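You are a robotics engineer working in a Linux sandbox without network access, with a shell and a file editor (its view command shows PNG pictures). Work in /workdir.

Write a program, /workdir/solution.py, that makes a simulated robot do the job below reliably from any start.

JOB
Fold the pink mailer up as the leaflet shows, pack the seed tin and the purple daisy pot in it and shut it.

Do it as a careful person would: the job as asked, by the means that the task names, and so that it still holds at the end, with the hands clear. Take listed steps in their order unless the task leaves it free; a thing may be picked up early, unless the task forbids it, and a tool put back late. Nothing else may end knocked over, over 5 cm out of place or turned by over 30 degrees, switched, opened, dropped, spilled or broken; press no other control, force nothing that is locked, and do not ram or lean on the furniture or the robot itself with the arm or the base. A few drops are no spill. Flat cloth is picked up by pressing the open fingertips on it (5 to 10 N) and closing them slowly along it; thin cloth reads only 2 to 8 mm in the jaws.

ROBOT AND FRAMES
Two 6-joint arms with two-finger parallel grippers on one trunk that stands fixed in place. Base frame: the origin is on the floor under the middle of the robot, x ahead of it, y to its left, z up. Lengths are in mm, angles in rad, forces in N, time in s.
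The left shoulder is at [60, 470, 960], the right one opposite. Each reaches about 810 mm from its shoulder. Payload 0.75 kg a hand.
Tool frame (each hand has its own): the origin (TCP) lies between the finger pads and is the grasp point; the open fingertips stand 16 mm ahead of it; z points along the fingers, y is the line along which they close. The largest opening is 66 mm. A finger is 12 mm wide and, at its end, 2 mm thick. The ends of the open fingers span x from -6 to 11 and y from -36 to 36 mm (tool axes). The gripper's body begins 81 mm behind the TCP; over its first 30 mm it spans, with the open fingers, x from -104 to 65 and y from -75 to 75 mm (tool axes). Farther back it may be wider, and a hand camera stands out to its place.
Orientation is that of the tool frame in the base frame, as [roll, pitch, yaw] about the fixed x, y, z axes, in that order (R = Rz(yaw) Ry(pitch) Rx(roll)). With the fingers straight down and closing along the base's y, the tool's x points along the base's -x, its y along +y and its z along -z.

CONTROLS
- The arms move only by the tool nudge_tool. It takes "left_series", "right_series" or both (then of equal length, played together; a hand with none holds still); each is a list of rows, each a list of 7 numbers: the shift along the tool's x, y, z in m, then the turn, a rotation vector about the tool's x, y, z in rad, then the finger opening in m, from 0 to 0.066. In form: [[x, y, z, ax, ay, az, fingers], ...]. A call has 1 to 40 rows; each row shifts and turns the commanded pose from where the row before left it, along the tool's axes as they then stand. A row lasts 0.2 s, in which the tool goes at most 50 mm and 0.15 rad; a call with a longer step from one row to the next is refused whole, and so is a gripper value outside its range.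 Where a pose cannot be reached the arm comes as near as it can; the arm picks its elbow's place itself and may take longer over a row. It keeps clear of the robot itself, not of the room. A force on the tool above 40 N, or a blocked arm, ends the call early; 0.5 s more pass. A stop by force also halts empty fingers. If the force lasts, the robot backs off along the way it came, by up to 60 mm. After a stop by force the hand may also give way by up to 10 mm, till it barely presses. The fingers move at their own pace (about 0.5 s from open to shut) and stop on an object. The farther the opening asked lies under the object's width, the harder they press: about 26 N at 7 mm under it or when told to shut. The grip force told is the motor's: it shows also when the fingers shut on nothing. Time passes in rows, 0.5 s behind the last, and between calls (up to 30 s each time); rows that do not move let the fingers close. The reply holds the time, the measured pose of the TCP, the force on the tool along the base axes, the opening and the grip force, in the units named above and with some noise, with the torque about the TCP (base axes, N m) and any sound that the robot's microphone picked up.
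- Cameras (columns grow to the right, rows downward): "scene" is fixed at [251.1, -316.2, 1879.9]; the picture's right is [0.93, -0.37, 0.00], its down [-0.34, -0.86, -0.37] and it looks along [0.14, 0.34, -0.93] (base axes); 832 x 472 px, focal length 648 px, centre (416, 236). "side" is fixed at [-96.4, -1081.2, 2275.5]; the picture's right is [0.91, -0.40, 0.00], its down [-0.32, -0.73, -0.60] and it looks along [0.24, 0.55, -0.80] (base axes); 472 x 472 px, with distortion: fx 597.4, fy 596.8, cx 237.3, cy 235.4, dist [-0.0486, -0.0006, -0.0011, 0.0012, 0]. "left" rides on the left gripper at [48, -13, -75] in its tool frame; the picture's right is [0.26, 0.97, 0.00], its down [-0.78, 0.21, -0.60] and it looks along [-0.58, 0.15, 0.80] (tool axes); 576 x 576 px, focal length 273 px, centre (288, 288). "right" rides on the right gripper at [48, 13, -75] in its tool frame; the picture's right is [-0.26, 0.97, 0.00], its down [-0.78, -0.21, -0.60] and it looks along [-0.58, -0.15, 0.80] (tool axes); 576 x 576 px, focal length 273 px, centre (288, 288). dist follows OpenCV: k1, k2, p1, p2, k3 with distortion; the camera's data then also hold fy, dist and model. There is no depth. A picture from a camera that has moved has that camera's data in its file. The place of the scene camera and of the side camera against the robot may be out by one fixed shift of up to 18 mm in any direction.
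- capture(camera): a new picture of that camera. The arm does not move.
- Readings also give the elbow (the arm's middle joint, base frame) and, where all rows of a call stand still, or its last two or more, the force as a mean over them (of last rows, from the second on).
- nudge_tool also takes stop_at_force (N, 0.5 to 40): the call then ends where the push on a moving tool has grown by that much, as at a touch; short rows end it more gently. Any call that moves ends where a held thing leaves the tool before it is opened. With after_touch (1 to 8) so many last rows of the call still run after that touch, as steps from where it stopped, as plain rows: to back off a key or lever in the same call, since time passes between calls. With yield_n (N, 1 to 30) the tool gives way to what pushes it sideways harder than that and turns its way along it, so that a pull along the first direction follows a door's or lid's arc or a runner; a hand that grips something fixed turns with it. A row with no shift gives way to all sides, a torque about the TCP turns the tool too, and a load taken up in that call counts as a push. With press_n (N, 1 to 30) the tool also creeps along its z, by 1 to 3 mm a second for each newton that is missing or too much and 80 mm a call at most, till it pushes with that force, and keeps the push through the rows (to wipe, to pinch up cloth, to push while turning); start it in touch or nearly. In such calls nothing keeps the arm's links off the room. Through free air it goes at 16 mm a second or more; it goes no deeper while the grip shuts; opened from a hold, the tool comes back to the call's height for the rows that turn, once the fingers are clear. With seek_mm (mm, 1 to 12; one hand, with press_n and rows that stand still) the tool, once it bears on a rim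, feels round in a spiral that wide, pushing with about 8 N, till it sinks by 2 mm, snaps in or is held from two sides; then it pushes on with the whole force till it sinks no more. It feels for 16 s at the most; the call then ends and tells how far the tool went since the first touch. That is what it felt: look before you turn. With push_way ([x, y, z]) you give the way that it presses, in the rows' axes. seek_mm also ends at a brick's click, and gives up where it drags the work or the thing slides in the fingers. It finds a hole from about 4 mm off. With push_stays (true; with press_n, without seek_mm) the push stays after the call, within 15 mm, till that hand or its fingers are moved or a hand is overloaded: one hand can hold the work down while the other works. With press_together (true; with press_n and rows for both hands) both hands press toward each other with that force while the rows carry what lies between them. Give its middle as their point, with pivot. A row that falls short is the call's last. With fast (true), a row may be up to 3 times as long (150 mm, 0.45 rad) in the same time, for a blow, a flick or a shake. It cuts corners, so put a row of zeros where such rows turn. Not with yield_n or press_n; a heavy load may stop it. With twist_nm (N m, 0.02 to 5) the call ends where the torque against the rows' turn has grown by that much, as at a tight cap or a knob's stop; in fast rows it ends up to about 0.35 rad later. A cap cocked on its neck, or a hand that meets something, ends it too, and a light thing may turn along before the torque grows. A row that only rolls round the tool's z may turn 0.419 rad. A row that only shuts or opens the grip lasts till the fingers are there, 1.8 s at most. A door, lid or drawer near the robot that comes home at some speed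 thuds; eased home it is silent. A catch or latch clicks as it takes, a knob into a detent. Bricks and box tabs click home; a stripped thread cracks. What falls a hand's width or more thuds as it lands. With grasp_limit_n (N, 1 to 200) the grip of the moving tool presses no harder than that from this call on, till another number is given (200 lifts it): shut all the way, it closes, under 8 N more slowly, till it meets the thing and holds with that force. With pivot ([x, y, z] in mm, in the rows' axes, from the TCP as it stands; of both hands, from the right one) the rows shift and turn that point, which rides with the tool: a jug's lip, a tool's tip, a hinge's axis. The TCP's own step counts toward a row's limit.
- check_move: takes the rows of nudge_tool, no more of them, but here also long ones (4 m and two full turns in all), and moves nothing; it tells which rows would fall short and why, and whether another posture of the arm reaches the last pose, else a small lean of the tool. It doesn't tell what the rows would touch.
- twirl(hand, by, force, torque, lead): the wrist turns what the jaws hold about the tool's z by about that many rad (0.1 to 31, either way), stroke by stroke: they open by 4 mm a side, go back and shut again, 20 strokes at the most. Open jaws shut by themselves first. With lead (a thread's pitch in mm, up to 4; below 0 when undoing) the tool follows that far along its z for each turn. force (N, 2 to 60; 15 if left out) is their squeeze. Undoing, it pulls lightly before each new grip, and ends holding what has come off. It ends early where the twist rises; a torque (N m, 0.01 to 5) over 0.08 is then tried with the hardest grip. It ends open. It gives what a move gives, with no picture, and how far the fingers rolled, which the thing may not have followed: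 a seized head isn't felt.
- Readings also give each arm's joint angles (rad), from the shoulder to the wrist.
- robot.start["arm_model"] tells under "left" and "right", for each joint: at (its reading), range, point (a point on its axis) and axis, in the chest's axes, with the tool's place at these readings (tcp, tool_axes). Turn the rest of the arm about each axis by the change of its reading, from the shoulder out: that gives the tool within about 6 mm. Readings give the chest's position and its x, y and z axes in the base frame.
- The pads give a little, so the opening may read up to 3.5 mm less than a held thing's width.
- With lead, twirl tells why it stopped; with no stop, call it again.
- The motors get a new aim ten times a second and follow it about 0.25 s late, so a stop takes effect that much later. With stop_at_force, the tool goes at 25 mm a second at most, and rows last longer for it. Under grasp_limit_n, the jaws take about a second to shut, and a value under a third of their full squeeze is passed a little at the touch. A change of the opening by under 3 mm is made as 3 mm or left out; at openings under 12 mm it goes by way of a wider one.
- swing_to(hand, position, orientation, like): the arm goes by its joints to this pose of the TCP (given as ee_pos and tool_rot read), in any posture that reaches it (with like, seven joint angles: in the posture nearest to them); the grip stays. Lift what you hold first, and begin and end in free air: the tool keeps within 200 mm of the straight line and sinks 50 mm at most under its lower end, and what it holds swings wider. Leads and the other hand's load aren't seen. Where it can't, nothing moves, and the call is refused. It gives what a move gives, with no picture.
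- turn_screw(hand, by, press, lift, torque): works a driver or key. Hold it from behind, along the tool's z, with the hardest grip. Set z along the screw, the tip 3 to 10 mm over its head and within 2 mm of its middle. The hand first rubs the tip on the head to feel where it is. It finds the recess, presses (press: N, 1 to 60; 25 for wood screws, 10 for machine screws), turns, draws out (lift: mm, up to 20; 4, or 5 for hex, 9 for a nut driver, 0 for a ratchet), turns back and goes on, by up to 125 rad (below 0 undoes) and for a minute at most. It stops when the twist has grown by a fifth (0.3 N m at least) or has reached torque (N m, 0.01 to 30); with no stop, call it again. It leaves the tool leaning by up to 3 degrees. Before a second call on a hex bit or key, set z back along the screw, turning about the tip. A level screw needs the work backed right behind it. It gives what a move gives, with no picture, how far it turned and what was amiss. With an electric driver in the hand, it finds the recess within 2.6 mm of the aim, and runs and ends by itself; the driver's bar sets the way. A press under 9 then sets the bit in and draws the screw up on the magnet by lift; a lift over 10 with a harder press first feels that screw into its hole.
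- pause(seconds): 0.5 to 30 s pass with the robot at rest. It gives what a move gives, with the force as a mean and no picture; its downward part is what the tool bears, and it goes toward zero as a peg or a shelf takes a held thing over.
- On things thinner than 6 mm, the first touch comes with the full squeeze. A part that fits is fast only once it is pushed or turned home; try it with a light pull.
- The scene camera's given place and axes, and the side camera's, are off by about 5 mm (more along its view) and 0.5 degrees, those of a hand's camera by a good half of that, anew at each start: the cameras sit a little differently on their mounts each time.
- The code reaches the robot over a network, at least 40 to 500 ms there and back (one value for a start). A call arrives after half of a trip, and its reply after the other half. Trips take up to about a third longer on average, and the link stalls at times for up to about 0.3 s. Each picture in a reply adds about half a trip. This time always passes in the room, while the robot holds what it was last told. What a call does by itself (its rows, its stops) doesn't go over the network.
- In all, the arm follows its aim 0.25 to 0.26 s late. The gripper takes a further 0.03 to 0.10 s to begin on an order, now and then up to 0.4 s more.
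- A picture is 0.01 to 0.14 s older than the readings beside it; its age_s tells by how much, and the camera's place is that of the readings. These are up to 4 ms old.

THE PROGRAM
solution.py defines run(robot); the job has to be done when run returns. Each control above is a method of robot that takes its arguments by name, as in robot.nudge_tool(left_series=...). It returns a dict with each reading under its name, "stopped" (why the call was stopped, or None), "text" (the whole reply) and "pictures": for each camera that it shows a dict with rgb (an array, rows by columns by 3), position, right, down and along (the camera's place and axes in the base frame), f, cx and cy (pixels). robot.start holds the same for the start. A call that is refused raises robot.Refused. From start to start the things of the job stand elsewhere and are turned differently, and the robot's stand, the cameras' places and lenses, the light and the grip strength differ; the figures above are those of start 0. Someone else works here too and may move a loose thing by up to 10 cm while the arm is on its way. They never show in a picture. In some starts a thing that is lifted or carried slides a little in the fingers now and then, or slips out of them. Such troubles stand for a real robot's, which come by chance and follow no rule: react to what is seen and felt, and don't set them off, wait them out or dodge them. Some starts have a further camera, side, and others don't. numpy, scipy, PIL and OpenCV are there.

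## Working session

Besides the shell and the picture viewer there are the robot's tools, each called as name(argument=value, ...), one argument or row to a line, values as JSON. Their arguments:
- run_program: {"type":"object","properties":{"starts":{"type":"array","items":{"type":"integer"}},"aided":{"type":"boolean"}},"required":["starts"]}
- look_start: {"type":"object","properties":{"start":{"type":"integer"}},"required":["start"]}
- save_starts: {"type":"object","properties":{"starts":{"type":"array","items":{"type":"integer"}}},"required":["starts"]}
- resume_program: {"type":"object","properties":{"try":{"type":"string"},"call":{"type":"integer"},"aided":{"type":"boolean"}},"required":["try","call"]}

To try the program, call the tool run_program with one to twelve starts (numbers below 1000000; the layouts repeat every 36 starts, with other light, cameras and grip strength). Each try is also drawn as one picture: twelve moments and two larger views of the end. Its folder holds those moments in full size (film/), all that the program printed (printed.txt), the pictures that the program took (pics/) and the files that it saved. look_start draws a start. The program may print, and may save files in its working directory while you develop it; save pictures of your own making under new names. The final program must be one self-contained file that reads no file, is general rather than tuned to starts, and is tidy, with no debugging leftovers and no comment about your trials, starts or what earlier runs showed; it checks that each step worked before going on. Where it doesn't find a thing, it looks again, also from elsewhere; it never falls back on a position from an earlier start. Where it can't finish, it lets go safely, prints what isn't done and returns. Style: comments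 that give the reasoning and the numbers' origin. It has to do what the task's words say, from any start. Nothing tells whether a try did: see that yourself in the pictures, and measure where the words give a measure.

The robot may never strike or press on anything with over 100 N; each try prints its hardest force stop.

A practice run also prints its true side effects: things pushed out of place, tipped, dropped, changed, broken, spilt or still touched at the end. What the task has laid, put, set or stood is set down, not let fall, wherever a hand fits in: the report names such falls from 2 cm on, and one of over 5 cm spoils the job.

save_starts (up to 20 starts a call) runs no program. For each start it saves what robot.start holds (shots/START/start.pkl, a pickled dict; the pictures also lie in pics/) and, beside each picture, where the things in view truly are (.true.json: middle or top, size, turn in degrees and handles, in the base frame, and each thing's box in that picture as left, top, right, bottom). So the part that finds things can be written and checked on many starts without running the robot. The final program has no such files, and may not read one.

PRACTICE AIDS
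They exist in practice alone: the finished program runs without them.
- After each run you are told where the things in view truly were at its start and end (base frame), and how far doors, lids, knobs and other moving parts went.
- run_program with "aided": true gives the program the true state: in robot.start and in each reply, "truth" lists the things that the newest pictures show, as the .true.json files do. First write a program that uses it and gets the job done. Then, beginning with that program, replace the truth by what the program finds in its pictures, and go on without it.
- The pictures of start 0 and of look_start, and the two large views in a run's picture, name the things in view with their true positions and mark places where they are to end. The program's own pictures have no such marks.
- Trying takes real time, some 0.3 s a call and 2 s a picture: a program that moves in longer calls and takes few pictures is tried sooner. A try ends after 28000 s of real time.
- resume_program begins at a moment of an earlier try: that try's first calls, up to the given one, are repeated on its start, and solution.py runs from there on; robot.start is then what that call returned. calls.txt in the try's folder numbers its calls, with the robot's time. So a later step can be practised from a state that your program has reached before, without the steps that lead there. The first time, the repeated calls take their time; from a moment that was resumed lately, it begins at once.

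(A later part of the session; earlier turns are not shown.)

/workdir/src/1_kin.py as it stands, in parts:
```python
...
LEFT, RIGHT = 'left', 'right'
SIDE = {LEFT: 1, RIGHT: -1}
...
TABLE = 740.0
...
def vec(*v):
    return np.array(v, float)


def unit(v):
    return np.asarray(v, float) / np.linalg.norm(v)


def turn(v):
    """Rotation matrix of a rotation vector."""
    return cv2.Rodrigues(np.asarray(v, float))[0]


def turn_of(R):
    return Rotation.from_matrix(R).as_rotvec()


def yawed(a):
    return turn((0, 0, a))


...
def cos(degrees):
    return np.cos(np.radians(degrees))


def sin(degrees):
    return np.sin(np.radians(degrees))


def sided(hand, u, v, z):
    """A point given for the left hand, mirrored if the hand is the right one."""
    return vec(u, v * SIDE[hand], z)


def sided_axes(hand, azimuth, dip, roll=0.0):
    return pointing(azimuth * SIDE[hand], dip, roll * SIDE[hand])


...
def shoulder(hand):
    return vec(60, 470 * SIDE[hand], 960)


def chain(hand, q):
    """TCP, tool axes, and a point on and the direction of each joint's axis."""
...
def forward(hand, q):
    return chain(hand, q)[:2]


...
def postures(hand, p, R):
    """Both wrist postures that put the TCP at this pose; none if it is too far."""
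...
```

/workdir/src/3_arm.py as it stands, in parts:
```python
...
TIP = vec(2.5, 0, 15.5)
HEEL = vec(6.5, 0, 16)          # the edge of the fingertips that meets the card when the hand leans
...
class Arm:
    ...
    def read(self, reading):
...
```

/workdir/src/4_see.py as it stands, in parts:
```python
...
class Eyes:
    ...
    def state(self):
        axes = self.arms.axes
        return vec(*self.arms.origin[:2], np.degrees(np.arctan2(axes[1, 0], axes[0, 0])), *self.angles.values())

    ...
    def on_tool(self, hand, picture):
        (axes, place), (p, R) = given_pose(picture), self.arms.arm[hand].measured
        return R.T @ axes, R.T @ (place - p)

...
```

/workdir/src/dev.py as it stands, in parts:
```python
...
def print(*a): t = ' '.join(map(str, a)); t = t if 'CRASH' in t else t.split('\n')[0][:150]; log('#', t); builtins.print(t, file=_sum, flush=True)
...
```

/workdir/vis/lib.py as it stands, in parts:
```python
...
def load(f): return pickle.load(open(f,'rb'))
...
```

```bash
cd /workdir; sed -n '/-- bend the right lid wing/,$p' runs/072_start88/out.txt | cut -c1-190 | head -75
```

```text
-- bend the right lid wing
572 look.release |r [-5 -92 92] e[0 1 -1] F[3 4 -6] w14.2
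576 LOOK [381.   13.   -2.8] 
577 bear_down.travel |l [-4 94 94] e[1 2 1] F[-4 2 2] w14.3
578 press.bear_down |l [-5 77 74] e[0 1 1] F[-4 3 3] w14.3 box(1,-5,0,t0)
580 press.bear_down |l [-5 76 66] e[0 -1 -1] F[-1 0 18] w16.6 box(1,-6,1,t0) LT=93 LI=88
583 LOOK [382.    6.7  -1.5] 
584 bend_wing.travel |r [61 -152 133] e[1 -1 -1] F[-5 -2 2] w40.0
585 bend_wing |r [56 -92 119] e[-3 0 0] F[-5 -3 2] w40.0
586 bend_wing |r [59 -92 119] e[0 0 0] F[-5 -3 3] w6.0 RW=2
587 bend_wing |r [46 -85 122] e[3 -1 1] F[2 5 -5] w6.1 LI=86 RW=47
588 bend_wing.back_off |r [45 -85 121] e[2 -1 1] F[2 3 -7] w30.2 RW=45
589 bend_wing.back_off |r [-5 -126 148] e[3 -1 2] F[3 4 -5] w30.2
593 LOOK [381.3   6.9  -2. ] RW=45 lid=-7
# c593 bend the right lid wing [381   7  -2] LT=94 LI=86 RW=45
-- fold the left lid wing
594 look.release |l [-6 97 93] e[-2 -1 0] F[4 -4 -4] w14.3
599 LOOK [381.7   5.7  -1.7] front=90
600 hold_front.travel |r [-53 -23 89] e[1 0 -1] F[-4 -5 1] w36.0
601 fold_wing.hold_front |r [-53 -17 48] e[1 0 1] F[-3 -5 2] w36.0
602 fold_wing.hold_front |r [-53 -16 48] e[2 1 1] F[3 5 -2] w8.1
603 hold_front.pinch |r [-53 -16 48] e[2 1 1] F[5 6 1] w1.8 box(-3,-0,-1,t0)
604 fold_wing.hold_front |r [-53 -16 48] e[2 1 1] F[3 5 8] w1.8 box(-3,-1,-1,t0)
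608 LOOK [378.6   5.   -2.3] front=90
609 squeeze.travel |l [45 135 119] e[0 -1 0] F[-5 1 3] w43.8
610 fold_wing.squeeze |l [42 104 105] e[-1 0 1] F[-5 2 2] w43.8
614 fold_wing.squeeze |l [47 50 102] e[5 7 -2] F[-6 6 3] w19.2 box(-1,-2,-0,t0) lid=-8 LW=150
615 fold_wing.squeeze |l [57 49 101] e[7 5 -2] F[-3 5 2] w5.5 box(-1,-2,0,t1) LW=172
616 fold_wing.squeeze |l [27 94 106] e[2 -3 0] F[6 -3 -4] w42.6 box(-1,-2,-0,t0) LW=93
617 squeeze.back_off |l [51 138 127] e[1 -3 -1] F[6 -3 -5] w42.6 box(-1,-2,-0,t0)
621 LOOK [377.2   2.6  -2.5] LW=93 lid=-7
# c621 fold the left lid wing [377   3  -2] LW=93
-- fold the right lid wing
622 look.release |r [-49 -15 48] e[1 0 1] F[3 6 0] w1.8
623 release.back_off |r [-50 -14 48] e[0 0 2] F[3 5 -2] w35.8
624 release.back_off |r [-50 -22 91] e[0 1 0] F[4 6 -3] w35.8
# trying again to fold the right lid wing: no clear way for the right arm
626 recover |r [-51 -22 92] e[0 1 1] F[3 5 -3] w49.8
627 recover.back_off |r [-50 -31 155] e[0 1 -1] F[0 0 -4] w49.8 tuck=60
631 LOOK [378.    4.   -2.8] front=90 back=91 lid=-8 tuck=60 LO=90 LT=93 LI=86 LFE=90 LBE=90 LW=93 RO=90 RT=93 RI=86 RFE=90 RBE=90 RW=45
632 bear_down.travel |l [-4 91 93] e[1 -1 0] F[-4 3 3] w14.0
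633 slide.bear_down |l [-3 78 75] e[2 1 2] F[-3 3 3] w14.0 box(2,-5,0,t0)
637 slide.bear_down |l [-6 75 66] e[-1 -2 -1] F[-2 2 17] w16.2 box(1,-8,1,t0)
638 bear_down.travel |r [-6 -93 92] e[-1 -1 -1] F[-4 -2 3] w14.2 box(1,-8,1,t0)
639 slide.bear_down |r [1 -80 80] e[6 -3 7] F[-8 -13 16] w13.3 box(4,-6,2,t0)
643 slide.bear_down |r [6 -80 78] e[11 -3 11] F[-6 -13 32] w11.1 box(5,-4,2,t0)
644 put_in_place.slide |l [20 108 65] e[17 15 -2] F[3 -2 -4] w14.0 |r [28 -65 83] e[17 -5 16] F[-4 -3 2] w14.0 box(30,8,1,t1)
645 put_in_place.slide |l [12 102 64] e[8 9 -3] F[2 4 -2] w13.7 |r [27 -60 84] e[16 0 17] F[-2 -8 0] w14.6 box(29,12,1,t2) back=92
646 put_in_place.slide |l [10 103 64] e[7 10 -3] F[3 9 -3] w13.3 |r [27 -59 86] e[16 1 19] F[-4 -13 0] w14.8 box(30,13,1,t2)
647 put_in_place.slide |l [11 103 64] e[7 10 -3] F[3 15 -3] w12.7 |r [28 -59 86] e[17 1 19] F[-1 -16 0] w15.1 box(30,13,2,t2)
648 put_in_place.slide |l [8 103 66] e[-3 0 -1] F[-4 2 2] w14.0 |r [40 -66 80] e[13 -7 13] F[-5 -3 3] w13.9 box(39,9,3,t0)
649 slide.release |l [19 113 113] e[8 -6 20] F[4 -3 -4] w14.0 box(40,9,3,t0)
650 slide.release |r [50 -78 131] e[22 -3 38] F[5 4 -5] w14.0 box(52,-4,2,t0)
655 LOOK [429.3  -2.3  -1. ] 
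656 bear_down.travel |l [3 88 117] e[8 -5 24] F[-4 2 2] w13.7 back=90
657 slide.bear_down |l [-1 73 90] e[4 -3 17] F[-5 3 2] w13.7
661 slide.bear_down |l [-3 72 80] e[2 -4 13] F[-1 1 15] w11.4
662 bear_down.travel |r [10 -95 126] e[15 -3 33] F[-4 -3 2] w13.5
663 slide.bear_down |r [10 -77 105] e[15 0 32] F[-3 -3 2] w13.5
667 slide.bear_down |r [3 -80 79] e[8 -3 12] F[1 0 3] w13.5
668 put_in_place.slide |l [-43 96 80] e[2 -2 13] F[6 -2 9] w12.3 |r [-51 -50 77] e[-9 5 10] F[6 0 -6] w13.7 box(-41,25,-1,t0)
669 put_in_place.slide |l [-50 89 80] e[-5 -9 13] F[0 0 4] w13.4 |r [-44 -45 87] e[-2 10 20] F[1 0 -5] w13.5 box(-45,22,0,t0)
670 put_in_place.slide |l [-45 91 81] e[1 -7 14] F[-4 2 2] w13.7 |r [-35 -44 94] e[8 11 27] F[0 0 -4] w13.5 box(-45,22,-0,t0)
671 put_in_place.slide |l [-39 92 82] e[6 -6 15] F[-4 2 2] w13.7 |r [-33 -43 96] e[10 12 29] F[0 1 -4] w13.5 box(-45,22,-0,t0)
672 put_in_place.slide |l [-37 90 80] e[2 -2 13] F[-7 6 20] w11.4 |r [-29 -45 80] e[4 -1 13] F[-7 -5 8] w12.9 box(-44,20,-0,t0) RW=36
673 slide.release |l [-35 102 110] e[4 -6 17] F[4 -4 -6] w13.7 box(-43,20,-0,t0)
674 slide.release |r [-15 -61 129] e[17 -2 36] F[4 4 -4] w13.5 box(-41,19,1,t0)
679 LOOK [389.   17.3   0. ] 
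681 hold_front.travel |l [-51 24 107] e[3 0 17] F[-4 6 0] w36.0
682 fold_wing.hold_front |l [-50 12 64] e[4 -5 18] F[-4 6 2] w36.0
683 fold_wing.hold_front |l [-50 10 64] e[5 -7 18] F[5 -7 -3] w8.1
684 hold_front.pinch |l [-51 10 64] e[4 -7 18] F[6 -8 0] w2.3 box(-2,-0,-0,t0)
685 fold_wing.hold_front |l [-51 11 64] e[4 -6 18] F[6 -8 8] w2.3 box(-2,0,-0,t0)
689 LOOK [387.   17.8   0. ] front=90
690 squeeze.travel |r [68 -143 143] e[14 -4 24] F[-6 -2 2] w43.9
```

```bash
cd /workdir; grep -nE '^ *(64[3-9]|650) ' runs/072_start88/calls.txt | cut -c1-260; sed -n '/-- fold the left lid wing/,$p' runs/072_start75/out.txt | cut -c1-170 | head -62; grep -n 'touch\|survey' runs/072_start50/out.txt | tail -12 | cut -c1-170; grep cal runs/072_start*/sum.txt
```

```text
643:643 1294.1 s nudge_tool
644:644 1297.0 s nudge_tool
645:645 1298.5 s nudge_tool
646:646 1299.6 s nudge_tool
647:647 1301.0 s nudge_tool
648:648 1303.1 s nudge_tool
649:649 1305.0 s nudge_tool
650:650 1306.9 s nudge_tool
-- fold the left lid wing
578 look.release |l [-2 101 94] e[0 -1 1] F[5 -4 -6] w13.9
583 LOOK [383.3   9.3  -1. ] front=90
584 hold_front.travel |r [-54 -24 90] e[0 -1 0] F[-4 -7 0] w35.9
585 fold_wing.hold_front |r [-54 -14 49] e[0 3 2] F[-3 -5 2] w35.9
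586 fold_wing.hold_front |r [-55 -17 45] e[-1 0 -2] F[6 10 -4] w8.0 box(-2,-1,-0,t0)
587 hold_front.pinch |r [-56 -17 45] e[-1 0 -1] F[4 10 0] w1.7 box(-5,-1,-1,t0)
588 fold_wing.hold_front |r [-56 -19 45] e[-2 -2 -1] F[6 11 5] w1.9 box(-5,-2,-0,t0)
592 LOOK [378.    6.8  -1.4] front=90
593 squeeze.travel |l [42 135 119] e[-1 0 0] F[-6 3 2] w43.7
594 fold_wing.squeeze |l [40 104 104] e[-2 0 0] F[-5 4 3] w43.7
597 fold_wing.squeeze |l [46 50 103] e[6 7 -1] F[-5 6 3] w19.2 box(0,-3,-1,t0) LW=149
598 fold_wing.squeeze |l [58 51 102] e[8 8 -1] F[-4 6 3] w5.5 box(-1,-3,-1,t0) LW=172
599 fold_wing.squeeze |l [24 96 106] e[0 -1 1] F[6 -5 -6] w43.1 box(-1,-3,-1,t0) LW=93
600 squeeze.back_off |l [49 140 128] e[0 -1 1] F[6 -2 -5] w43.1 box(-1,-3,-1,t0)
604 LOOK [377.2   3.8  -2.3] LW=93 lid=-6
# c604 fold the left lid wing [377   4  -2] LW=93
-- fold the right lid wing
605 look.release |r [-51 -16 46] e[-2 -4 0] F[-1 -3 0] w1.7
606 release.back_off |r [-50 -16 46] e[-2 -4 0] F[-1 -3 -1] w35.7
607 release.back_off |r [-50 -23 90] e[-2 -2 -2] F[1 2 -4] w35.7
# trying again to fold the right lid wing: no clear way for the right arm
609 recover |r [-50 -24 91] e[-1 -2 0] F[3 6 -3] w49.8
610 recover.back_off |r [-49 -29 159] e[0 2 3] F[0 0 -4] w49.8 lid=-8 tuck=57
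614 LOOK [378.    5.   -2.1] front=90 back=91 lid=-8 tuck=57 LO=90 LT=90 LI=89 LFE=90 LBE=90 LW=93 RO=90 RT=93 RI=86 RFE=90 RBE=90 RW=46
615 bear_down.travel |l [-4 92 96] e[1 -1 3] F[-3 4 3] w13.9
616 slide.bear_down |l [2 77 81] e[7 1 8] F[-3 7 8] w13.3 box(0,-4,-0,t0)
620 slide.bear_down |l [3 76 77] e[8 0 10] F[-2 7 31] w10.1 box(0,-6,-0,t0)
621 bear_down.travel |r [-4 -93 92] e[1 0 -1] F[-4 -3 2] w13.9 box(1,-6,0,t0)
622 slide.bear_down |r [1 -81 79] e[6 -5 6] F[-12 -18 19] w12.9 box(3,-5,2,t0)
#    >> 626 stopped in row 4 (right hand): the force on the tool passed its limit at 40 N (the readings are from after the stop); the commanded pose is 
626 slide.bear_down |r [5 -81 79] e[0 0 0] F[0 0 -1] w13.9 box(5,-4,2,t0)
# trying again to fold the right lid wing: stopped in row 4 (right hand): the force on the tool passed its limit at 40 N (the readings are from after th
627 recover.release |l [7 90 110] e[3 -2 5] F[6 -4 -6] w14.1 box(11,20,3,t10) front=87 back=93
628 recover.release |r [8 -94 113] e[4 3 8] F[4 3 -6] w13.9 box(11,21,3,t10)
635 LOOK [399.   27.7  -0.7] front=90 back=90 lid=-9 tuck=57 LO=90 LT=90 LI=89 LFE=90 LBE=90 LW=93 RO=90 RT=93 RI=87 RFE=90 RBE=90 RW=45
636 bear_down.travel |l [-7 91 87] e[-2 -2 -6] F[-3 2 3] w14.1 front=90 back=90
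637 slide.bear_down |l [-8 76 71] e[-3 -1 -2] F[-4 3 4] w14.1 box(0,-8,1,t0)
641 slide.bear_down |l [-5 77 66] e[0 0 -1] F[-2 0 17] w16.3 box(0,-9,1,t0)
642 bear_down.travel |r [-8 -90 91] e[-3 3 -2] F[-5 -4 3] w14.1 box(0,-8,1,t0)
643 slide.bear_down |r [6 -80 81] e[11 -3 8] F[-9 -15 16] w13.1 box(5,-6,3,t0)
#    >> 647 stopped in row 5 (right hand): the force on the tool passed its limit at 43 N (the readings are from after the stop); the commanded pose is 
647 slide.bear_down |r [7 -80 80] e[0 0 0] F[-2 1 2] w13.7 box(6,-6,4,t0)
# trying again to fold the right lid wing: stopped in row 5 (right hand): the force on the tool passed its limit at 43 N (the readings are from after th
648 recover.release |l [2 91 100] e[5 -3 7] F[4 -2 -6] w14.1 box(7,-5,4,t1)
649 recover.release |r [9 -95 110] e[2 0 4] F[5 4 -6] w13.9 box(11,-33,4,t10) front=88 back=92
656 LOOK [354.6 -65.   -4.3] front=90 back=90 lid=-6 tuck=57 LO=90 LT=90 LI=89 LFE=90 LBE=90 LW=93 RO=90 RT=93 RI=87 RFE=90 RBE=90 RW=44
657 bear_down.travel |l [-7 91 93] e[-2 -2 0] F[-4 4 2] w13.9 box(0,-0,-0,t86) front=90 back=90 lid=-6 RW=44
658 slide.bear_down |l [-6 76 73] e[-1 0 0] F[-4 4 3] w13.9 box(1,-2,-0,t87)
659 slide.bear_down |l [-9 81 50] e[-4 5 -17] F[1 -1 1] w13.9 box(1,-2,-0,t87)
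660 bear_down.travel |r [-6 -94 88] e[-1 -1 -5] F[2 1 2] w14.4 box(1,-2,-0,t87)
661 slide.bear_down |r [-7 -75 71] e[-2 2 -2] F[-3 -2 3] w14.4 box(1,-2,-0,t87)
664 slide.bear_down |r [-8 -82 53] e[-3 -5 -14] F[0 -1 1] w14.4 box(1,-2,-0,t87)
665 put_in_place.slide |l [26 184 47] e[7 20 -20] F[6 -3 -5] w13.9 |r [22 8 49] e[-9 -3 -18] F[-5 -3 4] w14.4 box(28,7,17,t87)
666 put_in_place.slide |l [12 173 47] e[-7 10 -20] F[5 -2 -6] w13.9 |r [23 4 44] e[-7 -7 -23] F[-2 -1 2] w14.4 box(28,7,17,t87)
667 put_in_place.slide |l [10 170 49] e[-9 7 -18] F[3 -1 -4] w13.9 |r [24 1 41] e[-7 -10 -26] F[1 1 1] w14.4 box(28,7,17,t87)
668 put_in_place.slide |l [11 169 50] e[-8 6 -17] F[3 -1 -6] w13.9 |r [23 -1 38] e[-8 -12 -29] F[1 0 2] w14.4 box(28,7,17,t87)
669 put_in_place.slide |l [4 174 49] e[-7 5 -18] F[5 -2 -6] w13.9 |r [16 -11 45] e[-7 -10 -22] F[4 3 -5] w14.4 box(28,7,17,t87)
670 slide.release |l [13 184 93] e[2 -1 0] F[5 -4 -5] w13.9 box(28,7,17,t87)
671 slide.release |r [23 -17 91] e[0 0 -2] F[4 3 -6] w14.4 box(28,7,17,t87)
676 LOOK [383.4 -59.6  12.8] 
677 bear_down.travel |l [-4 93 93] e[1 0 0] F[-2 5 3] w14.4 box(0,0,0,t87)
23:25 survey.travel |r [94 -165 156] e[-1 0 2] F[-1 1 2] box(-1,-5,-1,t0)
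25:27 survey.travel |r [160 -93 182] e[1 0 2] F[-3 -9 -1] box(-1,-5,-1,t0)
27:29 survey.travel |r [87 -93 208] e[-1 -2 -1] F[0 1 -3] box(-1,-5,-1,t0)
29:31 survey.travel |r [290 -240 309] e[0 -1 -4] F[1 1 -2] box(-0,-5,-1,t0)
31:34 survey.bear_down |l [30 125 16] e[0 0 1] F[-4 0 2] box(-0,-6,-1,t0)
32:35 survey.bear_down |l [31 126 9] e[1 1 0] F[-5 1 3] box(-0,-6,-1,t0)
33:36 survey |l [32 125 0] e[2 0 2] F[-6 1 12] box(0,-6,-2,t0)
34:37 survey.release |l [30 124 30] e[0 -1 2] F[6 0 -5] box(1,-6,-1,t0)
36:39 survey.bear_down |r [84 -107 13] e[-1 -2 -2] F[0 -5 4] box(1,-6,-1,t0)
37:43 survey.bear_down |r [85 -105 10] e[0 0 1] F[0 -3 3] box(1,-6,-1,t0)
38:44 survey |r [85 -104 4] e[0 1 6] F[1 -9 18] box(0,-5,-1,t0)
39:45 survey.release |r [83 -104 25] e[-2 1 -3] F[1 6 -6] box(1,-5,-1,t0)
runs/072_start50/sum.txt:   cal [-2.1  0.2  0.1  1.4  2.5 -1.6] [-0.  -0.2  0.6  1.8 -3.8 -4. ] 12 err [1.9 4.3 1.2]
runs/072_start61/sum.txt:   cal [ 0.7  0.1  0.  -2.  -0.5 -1.2] [ 0.4  0.2 -0.2 -2.3  0.7  1.5] 12 err [ 0.6 -0.3 -0.1]
runs/072_start75/sum.txt:   cal [-1.8 -0.4  0.6  2.1  0.3 -1.4] [-0.3  0.2 -0.8  2.2 -0.5 -0.8] 12 err [-0.2  1.5  0. ]
runs/072_start88/sum.txt:   cal [ 0.4  0.4 -0.4 -2.5 -0.5  0.5] [-0.   0.2 -0.6  1.2 -1.   1.6] 10 err [ 3.4  1.4 -0. ]
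```

```bash
cd /workdir; cat > vis/cal.py <<'E'
exec(open('/workdir/vis/lib.py').read())
def sights(run):
    out=[]
    for f in sorted(glob.glob(f'/workdir/runs/{run}/look*.pkl'))[:14]:
        d=load(f)
        if d['kind']=='sight': out.append(d)
    return out
def cam(hand,q,on_tool,off,mount):
    p,R=forward(hand,q+off); return R@turn(mount[:3])@on_tool[0], p+R@(on_tool[1]+mount[3:])
def solve(D,state,sp0,show=False):
    spread=np.r_[sp0,np.tile(np.r_[0.02,0.02,0.02,0.06,0.06,0.06,[0.005]*3,[2.5]*3],2)]
    def misses(x):
        ch,out=x*spread,[x]; o,A=vec(*(state[:2]+ch[:2]),TABLE),yawed(np.radians(state[2]+ch[2]))
        for d in D:
            hand,q,on_tool,(place,seen)=d['sighting']; own=ch[3:15] if hand==LEFT else ch[15:]
            R,c=cam(hand,q,on_tool,own[:6],own[6:]); e=A@seen@R.T; ah=90*forward(hand,q)[1][:,2]
            out+=[(o+A@place+e@ah-c-ah)/0.7,turn_of(e)/0.004]
        return np.concatenate(out)
    r=least_squares(misses,np.zeros(len(spread)),loss='soft_l1',f_scale=2); m=misses(r.x)[len(spread):].reshape(-1,6)
    if show:
        for d,x in zip(D,m): print(d['n'],d['sighting'][0][0],x[:3]*.7,np.degrees(x[3:]*.004))
    return r.x*spread,r.cost,np.sqrt((m[:,:3]**2).mean())*.7,np.degrees(np.sqrt((m[:,3:]**2).mean())*.004)
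if __name__=='__main__':
  for run in sys.argv[1:]:
    D=sights(run)
    if not D: continue
    t=D[-1]['truth'][:3]
    a=solve(D,t,[30,30,3],len(sys.argv)==2); b=solve(D,t,[.01,.01,.001],len(sys.argv)==2)
    print(run,len(D),'free',a[0][:3],'cost %.0f %.2f %.2f'%a[1:],'| fixed cost %.0f %.2f %.2f'%b[1:],'L',np.degrees(b[0][3:9]),b[0][12:15],'R',np.degrees(b[0][15:21]),b[0][24:])
E
python3 vis/cal.py 072_start50; python3 vis/cal.py 072_start61 072_start75 072_start88 071_start43 071_start48 071_start54 071_start57 070_start33 070_start14 070_start7 070_start18
```

```text
7 l [ 1.3  0.3 -0.9] [-0.3  0.2 -0.2]
9 l [-0.2  0.5 -0.2] [-0.1 -0.1  0. ]
11 l [-1.2  0.6 -0.4] [-0.3 -0.6  0. ]
13 l [ 1.  -0.1 -0.1] [-0.3  0.1 -0.3]
15 l [-0.3 -0.  -0. ] [-0.1 -0.1 -0. ]
17 l [-0.4  0.3  0.4] [-0.1 -0.2  0.1]
20 r [ 0.9 -0.2  0.3] [0.1 0.2 0.1]
22 r [-0.2 -0.2 -0.4] [ 0.2 -0.1  0. ]
24 r [-1.  -0.8 -0.3] [ 0.3 -0.3  0. ]
26 r [0.8 0.1 0.2] [0.  0.1 0.2]
28 r [ 0.1 -0.  -0.2] [-0.1 -0.1 -0. ]
30 r [-0.5 -0.5 -0.2] [0.2 0.  0. ]
7 l [ 2.1  0.1 -0.9] [-0.3  0.4 -0.3]
9 l [-0.4  0.7 -0.3] [-0.1 -0.  -0.1]
11 l [-0.7  1.3 -0.2] [-0.3 -0.5 -0.1]
13 l [ 1.1 -0.5 -0.1] [-0.2  0.5 -0.4]
15 l [ 0.1 -0.7  0.4] [ 0.   0.  -0.1]
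17 l [0.1 0.5 0.5] [-0.2 -0.1 -0. ]
20 r [-1.  -1.   0.7] [ 0.1 -0.5 -0.2]
22 r [ 0.6  0.2 -0.1] [ 0.2 -0.6 -0.2]
24 r [-3.9  0.7 -1.7] [ 0.4 -0.6 -0.1]
26 r [ 0.2 -0.8  0.5] [ 0.4 -1.1 -0.4]
28 r [-0.5 -3.9 -2.6] [ 0.3 -0.7 -0.2]
30 r [-2.3 -0.3 -1. ] [ 0.1 -0.4 -0.2]
072_start50 12 free [3.6 4.3 1.1] cost 26 0.54 0.19 | fixed cost 83 1.31 0.37 L [-1.3  0.9 -0.5  1.4  2.5 -1.9] [-2.1  1.   2.3] R [ 0.2 -1.2  2.   1.8 -4.  -2.9] [ 0.5 -1.4 -1.8]
072_start61 12 free [ 1.9 -0.2 -0.4] cost 14 0.48 0.11 | fixed cost 29 0.65 0.21 L [ 0.7 -0.1  0.4 -2.1 -0.7 -0.8] [ 1.9 -0.8  2.1] R [ 0.5  0.1 -0.2 -2.2  0.7  1.3] [-1.9  1.1  1. ]
072_start75 12 free [2.1 3.7 0.4] cost 38 0.80 0.21 | fixed cost 56 1.09 0.29 L [-1.2 -0.2  0.4  2.1  0.2 -1.3] [-1.3  2.3 -2.4] R [-0.3 -0.7  0.5  2.1 -0.7 -0.5] [ 3.9 -1.2 -1.7]
072_start88 10 free [4.7 1.7 0.2] cost 9 0.35 0.07 | fixed cost 22 0.59 0.18 L [ 1.2  0.5 -0.3 -2.6 -0.7  1. ] [-2.6  0.7  2.7] R [ 0.5 -0.2  0.2  1.1 -1.2  2.2] [ 0.8 -2.5  0.8]
071_start43 12 free [-4.   0.9 -0.4] cost 21 0.57 0.15 | fixed cost 41 0.74 0.26 L [ 0.3  0.1  0.  -1.4  0.2  0.1] [-2.8  2.4  3.1] R [-1.3  0.4 -0.8  2.1  2.3 -3.4] [-0.9  0.8  2.7]
071_start48 12 free [0.7 2.9 0.6] cost 46 0.79 0.27 | fixed cost 61 1.06 0.29 L [-0.9  0.2 -0.3  1.5  1.   0.9] [-4.2  1.1  2.4] R [-1.3 -1.3  1.   5.  -0.8 -2.1] [ 5.9  1.  -2.8]
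071_start54 10 free [-1.1  0.3 -0.2] cost 31 0.75 0.24 | fixed cost 34 0.75 0.26 L [-0.2 -0.4  0.1  0.9  0.1 -0.4] [-1.9 -1.8  2.4] R [-1.6 -0.3 -0.1  3.4  1.6  2.5] [-0.7  1.3 -0.1]
071_start57 12 free [-2.  -3.1  0.1] cost 12 0.38 0.09 | fixed cost 26 0.59 0.20 L [-0.6 -0.   0.1  1.   0.2 -5.2] [0.3 2.  1.9] R [ 0.8  0.4 -0.3 -3.4  0.8  0. ] [ 0.7  0.6 -0.1]
070_start33 12 free [ 3.2 -2.4 -0.2] cost 12 0.42 0.09 | fixed cost 30 0.79 0.14 L [ 0.6 -0.6  0.9 -1.3 -1.3 -0.1] [ 2.6 -0.6 -1.8] R [-0.4  0.1 -0.   0.5  0.5 -3.1] [-3.1 -0.   2.1]
070_start14 12 free [3. 4. 1.] cost 21 0.50 0.16 | fixed cost 71 1.14 0.35 L [-1.3  0.8 -0.5  1.4  2.4 -1.8] [0.8 0.2 1.8] R [ 0.2 -1.   1.8  1.7 -4.  -2.8] [0.9 0.2 1.8]
070_start7 12 free [-3.8  0.9 -0.4] cost 19 0.55 0.12 | fixed cost 36 0.72 0.24 L [ 0.3  0.  -0.  -1.4  0.2  0.4] [ 1.  -2.2  3.2] R [-1.3  0.3 -0.7  2.1  2.4 -3.4] [1.2 2.7 2.5]
070_start18 10 free [-1.4 -0.  -0.2] cost 38 0.81 0.26 | fixed cost 40 0.81 0.28 L [-0.2 -0.5  0.2  0.9  0.1 -0.5] [ 2.  -3.   3.3] R [-1.6 -0.3 -0.1  3.4  1.7  2.4] [ 1.4 -2.1 -2.2]
```

```bash
cd /workdir; cat > vis/cal2.py <<'E'
src=open('/workdir/vis/cal.py').read().split("if __name__")[0]; exec(src)
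def load_t(hand,q):
    p,R,points,axes=chain(hand,q)
    weights = (((points[1] + points[2]) / 2, 7.8, 1), ((points[2] + points[3]) / 2, 6.9, 2),(points[3] + 90 * R[:, 2], 9.8, 5))
    load=np.zeros(6)
    for place,n,last in weights:
        a=place-points[:last+1]; load[:last+1]+=n/1000*(a[:,0]*axes[:last+1,1]-a[:,1]*axes[:last+1,0])
    return load
EX={'none':[], 'roll':[.02],'base':[3,3,3],'tilt':[.01,.01],'sag':[.003,.003,.01,.01],'sign':[.005]*4,'gain':[.01]*6,'len':[3,3,3,3],'sin':[.01]*12,'f':[.01]}
def fw(hand,q,kind,e,L):
    if kind=='sag': q=q+np.r_[0,e,0]*L
    if kind=='sign': q=q+np.r_[0,e,0]*np.tanh(L/.1)
    if kind=='gain': q=q*(1+e)
    if kind=='sin': q=q+e[:6]*np.sin(q)+e[6:]*np.cos(q)
    p,R,pts,ax=chain(hand,q)
    if kind=='roll': Q=turn(e[0]*(yawed(-SIDE[hand]*q[0])@turn((0,q[1],0)))[:,2]); p=pts[0]+Q@(p-pts[0]); R=Q@R
    if kind=='base': p=p+e
    if kind=='tilt': Q=turn((*e,0)); p=pts[0]+Q@(p-pts[0]); R=Q@R
    if kind=='len': p=p+e[0]*unit(pts[2]-pts[1])+e[1]*unit(pts[3]-pts[2])+e[2]*ax[1]+e[3]*unit((pts[3]-pts[0])*(1,1,0))
    return p,R
def solve2(D,state,hand,kind):
    spread=np.r_[0.02,0.02,0.02,0.06,0.06,0.06,[0.005]*3,[2.5]*3,EX[kind]]; o,A=vec(*state[:2],TABLE),yawed(np.radians(state[2]))
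    S=[(d['sighting'],load_t(hand,d['sighting'][1])) for d in D if d['sighting'][0]==hand]
    def misses(x):
        ch,out=x*spread,[x]
        for (h,q,on_tool,(place,seen)),L in S:
            p,Rt=fw(h,q+ch[:6],kind,ch[12:],L); R,c=Rt@turn(ch[6:9])@on_tool[0],p+Rt@(on_tool[1]+ch[9:12])
            if kind=='f': c=c+ch[12]*330*R[:,2]
            e=A@seen@R.T; ah=90*Rt[:,2]; out+=[(o+A@place+e@ah-c-ah)/0.7,turn_of(e)/0.004]
        return np.concatenate(out)
    r=least_squares(misses,np.zeros(len(spread))); return r.cost,(r.x*spread)[12:]
runs='072_start50 072_start61 072_start75 072_start88 071_start43 071_start48 071_start54 071_start57 070_start33 070_start14'.split()
DD={r:sights(r) for r in runs}
for kind in EX:
    res=[solve2(D,D[-1]['truth'][:3],h,kind) for D in DD.values() for h in SIDE]
    print(kind,round(sum(r[0] for r in res)),np.round([r[0] for r in res]).astype(int))
    if kind in('roll','sag','sign','f'): print('    ',np.round(np.array([r[1] for r in res]).T*1000).astype(int))
E
python3 vis/cal2.py
```

```text
none 567 [25 89 26  6  9 65 11 13 11 38 24 54 17 21 14 15 26  8 21 72]
roll 535 [25 80 26  6  9 65  9 13 11 31 24 51 16 19 14 15 26  8 21 65]
     [[ -2 -16  -3  -1   2  -2 -13   2  -4  11  -2 -15  14 -18  -2   0   3   0  -3 -15]]
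base 193 [11 12 11  5  5 21  5  5  6 19  7 22 10  7  8  5  6  7 10 11]
tilt 427 [22 75 13  4  9 52  7 12  9 16 11 46  8 11  5 14 26  6 20 60]
sag 485 [23 72 21  6  8 54 10 10  9 30 23 50 15 20 13 13 23  7 19 60]
     [[ -1   1  -1   0  -1  -2  -1   1  -1  -1  -1   1   0   0   0   0   1   1  -1   1]
 [  2   2   3  -2   1   2   1   0   1  -3  -1  -2  -2  -1  -2   1   1   0   2   2]
 [ -2  15  -1  -3  -1  13   2   6   0  -8   1   9   8   5   1  -6  -1  -4  -3  12]
 [ -4  -1   8   0   1 -17   0  -1   0  -5  -3  -1   2   2   0   4   7   1  -3  -2]]
sign 531 [25 79 25  6  9 61 11 12 11 34 24 52 16 20 14 14 26  8 21 65]
     [[ 1 -1  0  0  0 -1  1  0  0  1  0 -1 -1  0  0  0 -1  0  1 -1]
 [ 0  2  0  0  0  0  0  0  0 -1  0  1  0  0  0  0  1  0  0  2]
 [ 0  6 -1 -2  0  3  1  3  0 -5  0  3  3  2  0 -2 -1 -1 -1  5]
 [-1 -3  2  0  0 -3  0  0  1 -1  0 -1  1  1  0  2  0  0  0 -4]]
gain 405 [24 52 15  5  8 57 10 10  7 26 22 36 13 17 12 11 10  6 19 47]
len 288 [24 27 15  4  8 23  9  9  5 30 18 22  9 13 11  4 10  7 19 21]
sin 350 [22 39 14  4  8 48  9  8  6 23 21 30 11 16 12  9  9  6 18 37]
f 558 [25 88 26  6  9 65 10 13 10 37 23 53 17 21 14 15 26  7 21 72]
     [[  6  -5   1   3  -2  -8   8   1   9   5   9 -12   6   1   4  -1  -7   7   2   1]]
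```

```bash
cd /workdir; cat > vis/cal3.py <<'E'
src=open('/workdir/vis/cal2.py').read().split("for kind in EX")[0]
src=src.replace("if kind=='base': p=p+e","if kind.startswith('base'): p=p+e[:3]; e=e[3:]; kind=kind[4:]").replace("    if kind=='sag'","    k0=kind; e0=e\n    if kind.startswith('base'): kind=kind[4:]; e=e[3:]\n    if kind=='sag'").replace("    if kind.startswith('base'): p=p+e[:3]; e=e[3:]; kind=kind[4:]","    if k0.startswith('base'): p=p+e0[:3]")
exec(src)
for k in list(EX):
    if k not in('base','none','f'): EX['base'+k]=[5,5,5]+EX[k]
EX['base']=[5,5,5]
for kind in EX:
    if not kind.startswith('base'): continue
    res=[solve2(D,D[-1]['truth'][:3],h,kind) for D in DD.values() for h in SIDE]
    print(kind,round(sum(r[0] for r in res)),np.round([r[0] for r in res]).astype(int))
    if kind=='base':
        for r,a,b in zip(runs,res[::2],res[1::2]): print(r,a[1],b[1])
E
python3 vis/cal3.py
```

```text
base 168 [10  8 10  5  5 20  4  4  5 16  5 20 10  6  7  4  5  7  9  7]
072_start50 [ 5.2  3.3 -2. ] [-11.5  -2.7  -0.2]
072_start61 [-3.7 -2.5 -0.9] [ 2.  -1.3  0.7]
072_start75 [ 1.9  2.1 -1.2] [-1.5 -3.2 -5.2]
072_start88 [-2.6 -3.6 -2.7] [-5.9  0.3 -1. ]
071_start43 [ 2.3 -2.7 -2. ] [ 9.5 -2.9 -3. ]
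071_start48 [ 6.1  3.  -2.7] [-2.8 -4.9 -1.9]
071_start54 [ 0.5  2.7 -2. ] [ 4.5 -3.8 -2.3]
071_start57 [ 3.4  2.1 -2.4] [1.1 3.3 0.3]
070_start33 [-3.4  0.6 -1.8] [-1.1  0.4  1.6]
070_start14 [ 4.5  3.2 -0.6] [-10.5  -1.9  -0.5]
baseroll 163 [10  8 10  5  5 20  4  4  5 14  5 20  9  5  7  3  5  7  9  7]
basetilt 95 [ 7  6  3  4  3  8  3  3  3  8  3 10  3  3  3  3  5  6  5  6]
basesag 144 [ 9  7  6  4  4 17  4  3  4 12  5 18  9  6  6  4  5  6  7  7]
basesign 163 [10  8 10  5  5 19  4  4  5 14  5 20 10  6  7  4  5  7  9  7]
basegain 141 [ 9  7  7  4  4 18  4  3  4 12  5 18  8  5  6  3  4  5  7  7]
baselen 142 [ 9  7  6  3  4 18  4  3  4 13  5 18  8  5  5  4  4  5  8  7]
basesin 134 [ 8  7  6  3  4 17  4  3  4 11  5 17  8  5  5  3  4  5  7  7]
```

```bash
cd /workdir; cat > vis/cal4.py <<'E'
src=open('/workdir/vis/cal.py').read().split("if __name__")[0]; exec(src)
for n in (14,3,7,12):
    s=load(f'/workdir/shots/{n}/start.pkl'); print(n,s['chest position'],s['chest axes'])
def solve3(D,state,common,own):
    one=np.r_[0.02,0.02,0.02,0.06,0.06,0.06,[0.005]*3,[2.5]*3,own]; spread=np.r_[common,one,one]; o,A=vec(*state[:2],TABLE),yawed(np.radians(state[2]))
    def misses(x):
        ch,out=x*spread,[x]
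        for d in D:
            h,q,on_tool,(place,seen)=d['sighting']; c_=ch[6:24] if h==LEFT else ch[24:]
            p,Rt=forward(h,q+c_[:6]); Q=turn(c_[15:18]); p=shoulder(h)+Q@(p-shoulder(h))+c_[12:15]; Rt=Q@Rt
            Q=turn(ch[3:6]); p=vec(0,0,960)+Q@(p-vec(0,0,960))+ch[:3]; Rt=Q@Rt
            R,c=Rt@turn(c_[6:9])@on_tool[0],p+Rt@(on_tool[1]+c_[9:12])
            e=A@seen@R.T; ah=90*Rt[:,2]; out+=[(o+A@place+e@ah-c-ah)/0.7,turn_of(e)/0.004]
        return np.concatenate(out)
    r=least_squares(misses,np.zeros(len(spread))); ch=r.x*spread; return r.cost,ch
runs='072_start50 072_start61 072_start75 072_start88 071_start43 071_start48 071_start54 071_start57 070_start33 070_start14'.split()
DD={r:sights(r) for r in runs}; z=1e-6
for name,common,own in (('gauge',[9,9,z,z,z,.02],[z]*6),('trunk',[9,9,5,.01,.01,.02],[z]*6),('gauge+own t',[9,9,z,z,z,.02],[4,4,4,z,z,z]),('own',[z]*6,[5,5,5,.01,.01,.01]),('all',[9,9,5,.01,.01,.02],[3,3,3,.007,.007,.007])):
    res=[solve3(D,D[-1]['truth'][:3],common,own) for D in DD.values()]
    print(name,round(sum(r[0] for r in res)),np.round([r[0] for r in res]).astype(int))
    if name in('trunk','own'):
        for r,(c,x) in zip(runs,res): print('  ',r,*((x[:3],np.round(np.degrees(x[3:6])*10)) if name=='trunk' else (x[18:21],np.round(np.degrees(x[21:23])*10),x[36:39],np.round(np.degrees(x[39:41])*10))))
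E
python3 vis/cal4.py
```

```text
14 [-0.1, -0.1, 960.0] [[1.0, 0.0, 0.0], [0.0, 1.0, 0.0], [0.0, 0.0, 1.0]]
3 [-0.0, -0.1, 960.0] [[1.0, 0.0, 0.0], [0.0, 1.0, 0.0], [0.0, 0.0, 1.0]]
7 [-0.1, 0.1, 960.1] [[1.0, 0.0, 0.0], [0.0, 1.0, 0.0], [0.0, 0.0, 1.0]]
12 [0.0, -0.0, 960.1] [[1.0, 0.0, 0.0], [0.0, 1.0, 0.0], [0.0, 0.0, 1.0]]
gauge 261 [29 15 44 10 23 55 36 12 13 23]
trunk 140 [20 12 20  9 14 21  9  8 11 17]
   072_start50 [-2.7  1.1 -3.9] [ -1.  -2. -10.]
   072_start61 [-0.5 -1.3 -0.6] [ 2. -2.  4.]
   072_start75 [-2.   0.8 -3. ] [ 3.  4. -4.]
   072_start88 [-4.3 -0.9 -0.6] [ 0. -1. -2.]
   071_start43 [ 5.7 -2.1 -2.4] [3. 1. 4.]
   071_start48 [-1.   0.2 -2.5] [ 0.  6. -6.]
   071_start54 [ 0.3 -1.  -2.7] [-0.  6.  2.]
   071_start57 [ 2.3  2.  -0.5] [-2.  1. -1.]
   070_start33 [-1.4  0.6 -1.5] [-0. -2.  3.]
   070_start14 [-2.2  1.7 -3.4] [ -0.  -3. -10.]
gauge+own t 161 [16 15 25  7 19 25 16 11 12 15]
own 94 [13  7 11  7 11 13  6  6 10 11]
   072_start50 [ 6.1  3.7 -2.8] [-2. -5.] [-10.   -3.2  -0.8] [-1. -2.]
   072_start61 [-2.8 -0.7 -1.3] [ 2. -5.] [ 0.9 -0.8  0.9] [1. 2.]
   072_start75 [ 2.4  3.  -1.7] [ 0. -4.] [-5.9 -1.3 -3.2] [5. 5.]
   072_start88 [-1.8 -2.9 -2.8] [ 2. -1.] [-6.5  0.6 -0.9] [-2.  2.]
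   071_start43 [ 3.  -1.7 -2.2] [ 2. -2.] [ 5.9 -1.4 -1.2] [5. 3.]
   071_start48 [ 4.6  2.5 -2.1] [-1.  2.] [-6.4 -3.7 -0.4] [2. 6.]
   071_start54 [-2.1  1.2 -1.5] [-0.  6.] [ 2.8 -2.9 -2. ] [2. 3.]
   071_start57 [ 2.   1.  -1.9] [-2.  3.] [ 2.3  2.8 -0.1] [-2. -1.]
   070_start33 [-3.2  1.2 -2.1] [ 1. -2.] [0.1 0.  1. ] [ 0. -2.]
   070_start14 [ 5.8  3.9 -1.6] [-1. -5.] [-8.9 -2.5 -1.2] [-1. -3.]
all 89 [11  7 11  6 10 12  6  6 10 10]
```

```bash
cd /workdir; cat > vis/cal5.py <<'E'
src=open('/workdir/vis/cal.py').read().split("if __name__")[0]; exec(src)
rng=np.random.default_rng(0)
T=load('/workdir/runs/072_start61/trace.pkl'); W=[(h,t['q'][h]) for t in T if t['n']>100 for h in SIDE if any(k in t['tag'] for k in('squeeze','fold_','overfold','prise','bend_'))and 'travel' not in t['tag'] and abs(t['hands'][h][0][1])<140][::3]
def fk(h,q,c):
    p,R=forward(h,q+c[:6]); Q=turn((*c[15:17],0)); return shoulder(h)+Q@(p-shoulder(h))+c[12:15],Q@R
base=np.r_[0.02,0.02,0.02,0.06,0.06,0.06,[0.005]*3,[2.5]*3]
def trial(D,variants):
    true={h:rng.normal(size=17)*np.r_[.015,.01,.012,.04,.03,.04,[.004]*3,[2]*3,4,2.5,1.5,.004,.006] for h in SIDE}
    t=D[-1]['truth'][:3]; o,A=vec(*t[:2],TABLE),yawed(np.radians(t[2])); S=[];touch=[]
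    for d in D:
        h,q,on_tool,_=d['sighting']; p,Rt=fk(h,q,true[h]); R,c=Rt@turn(true[h][6:9])@on_tool[0],p+Rt@(on_tool[1]+true[h][9:12])
        n=turn(rng.normal(size=3)*.0018); ah=90*Rt[:,2]; S.append((h,q,on_tool,A.T@(c+ah-n@ah+rng.normal(size=3)*.4-o),A.T@n@R))
    for h in SIDE:
        q=min(postures(h,o+A@sided(h,30,125,15),sided_axes(h,-82,55)),key=lambda q:abs(q[3])); p,R=fk(h,q,true[h]); touch.append((h,q,(p+R@HEEL)[2]+rng.normal()*.3))
    out=[]
    for own,g in variants:
        spread=np.r_[g,base,own,base,own]
        def misses(x):
            ch,out=x*spread,[x]; o2,A2=o+vec(*ch[:2],0),A@yawed(np.radians(ch[2])); C={LEFT:ch[3:20],RIGHT:ch[20:]}
            for h,q,on_tool,place,seen in S:
                p,Rt=fk(h,q,C[h]); R,c=Rt@turn(C[h][6:9])@on_tool[0],p+Rt@(on_tool[1]+C[h][9:12]); e=A2@seen@R.T; ah=90*Rt[:,2]
                out+=[(o2+A2@place+e@ah-c-ah)/0.7,turn_of(e)/0.004]
            for h,q,z in touch:
                p,R=fk(h,q,C[h]); out.append([((p+R@HEEL)[2]-z)/.4])
            return np.concatenate(out)
        ch=least_squares(misses,np.zeros(len(spread))).x*spread; o2,A2=o+vec(*ch[:2],0),A@yawed(np.radians(ch[2])); C={LEFT:ch[3:20],RIGHT:ch[20:]}; E=[]
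        for h,q in W:
            p,R=fk(h,q,true[h]); p2,R2=fk(h,q,C[h]); E.append(A.T@(p+R@TIP-o)-A2.T@(p2+R2@TIP-o2))
        out.append(np.sqrt((np.array(E)**2).mean(0)))
    return out
res=[]
for r in '072_start50 072_start61 072_start75 072_start88 071_start43 071_start48 071_start54 071_start57'.split():
    D=sights(r)
    for k in range(2): res.append(trial(D,[([1e-6]*5,[30,30,3]),([4,2.5,1.5,.004,.006],[30,30,3]),([4,2.5,1.5,1e-6,1e-6],[30,30,3])]))
res=np.array(res); np.set_printoptions(precision=2); print(len(W)); print(np.sqrt((res**2).mean(0))); print(res.max(0))
E
python3 vis/cal5.py
```

```text
59
[[1.   0.92 0.76]
 [0.41 0.42 0.32]
 [0.8  0.61 0.64]]
[[1.52 1.6  1.22]
 [0.61 0.69 0.47]
 [1.46 1.02 1.18]]
```

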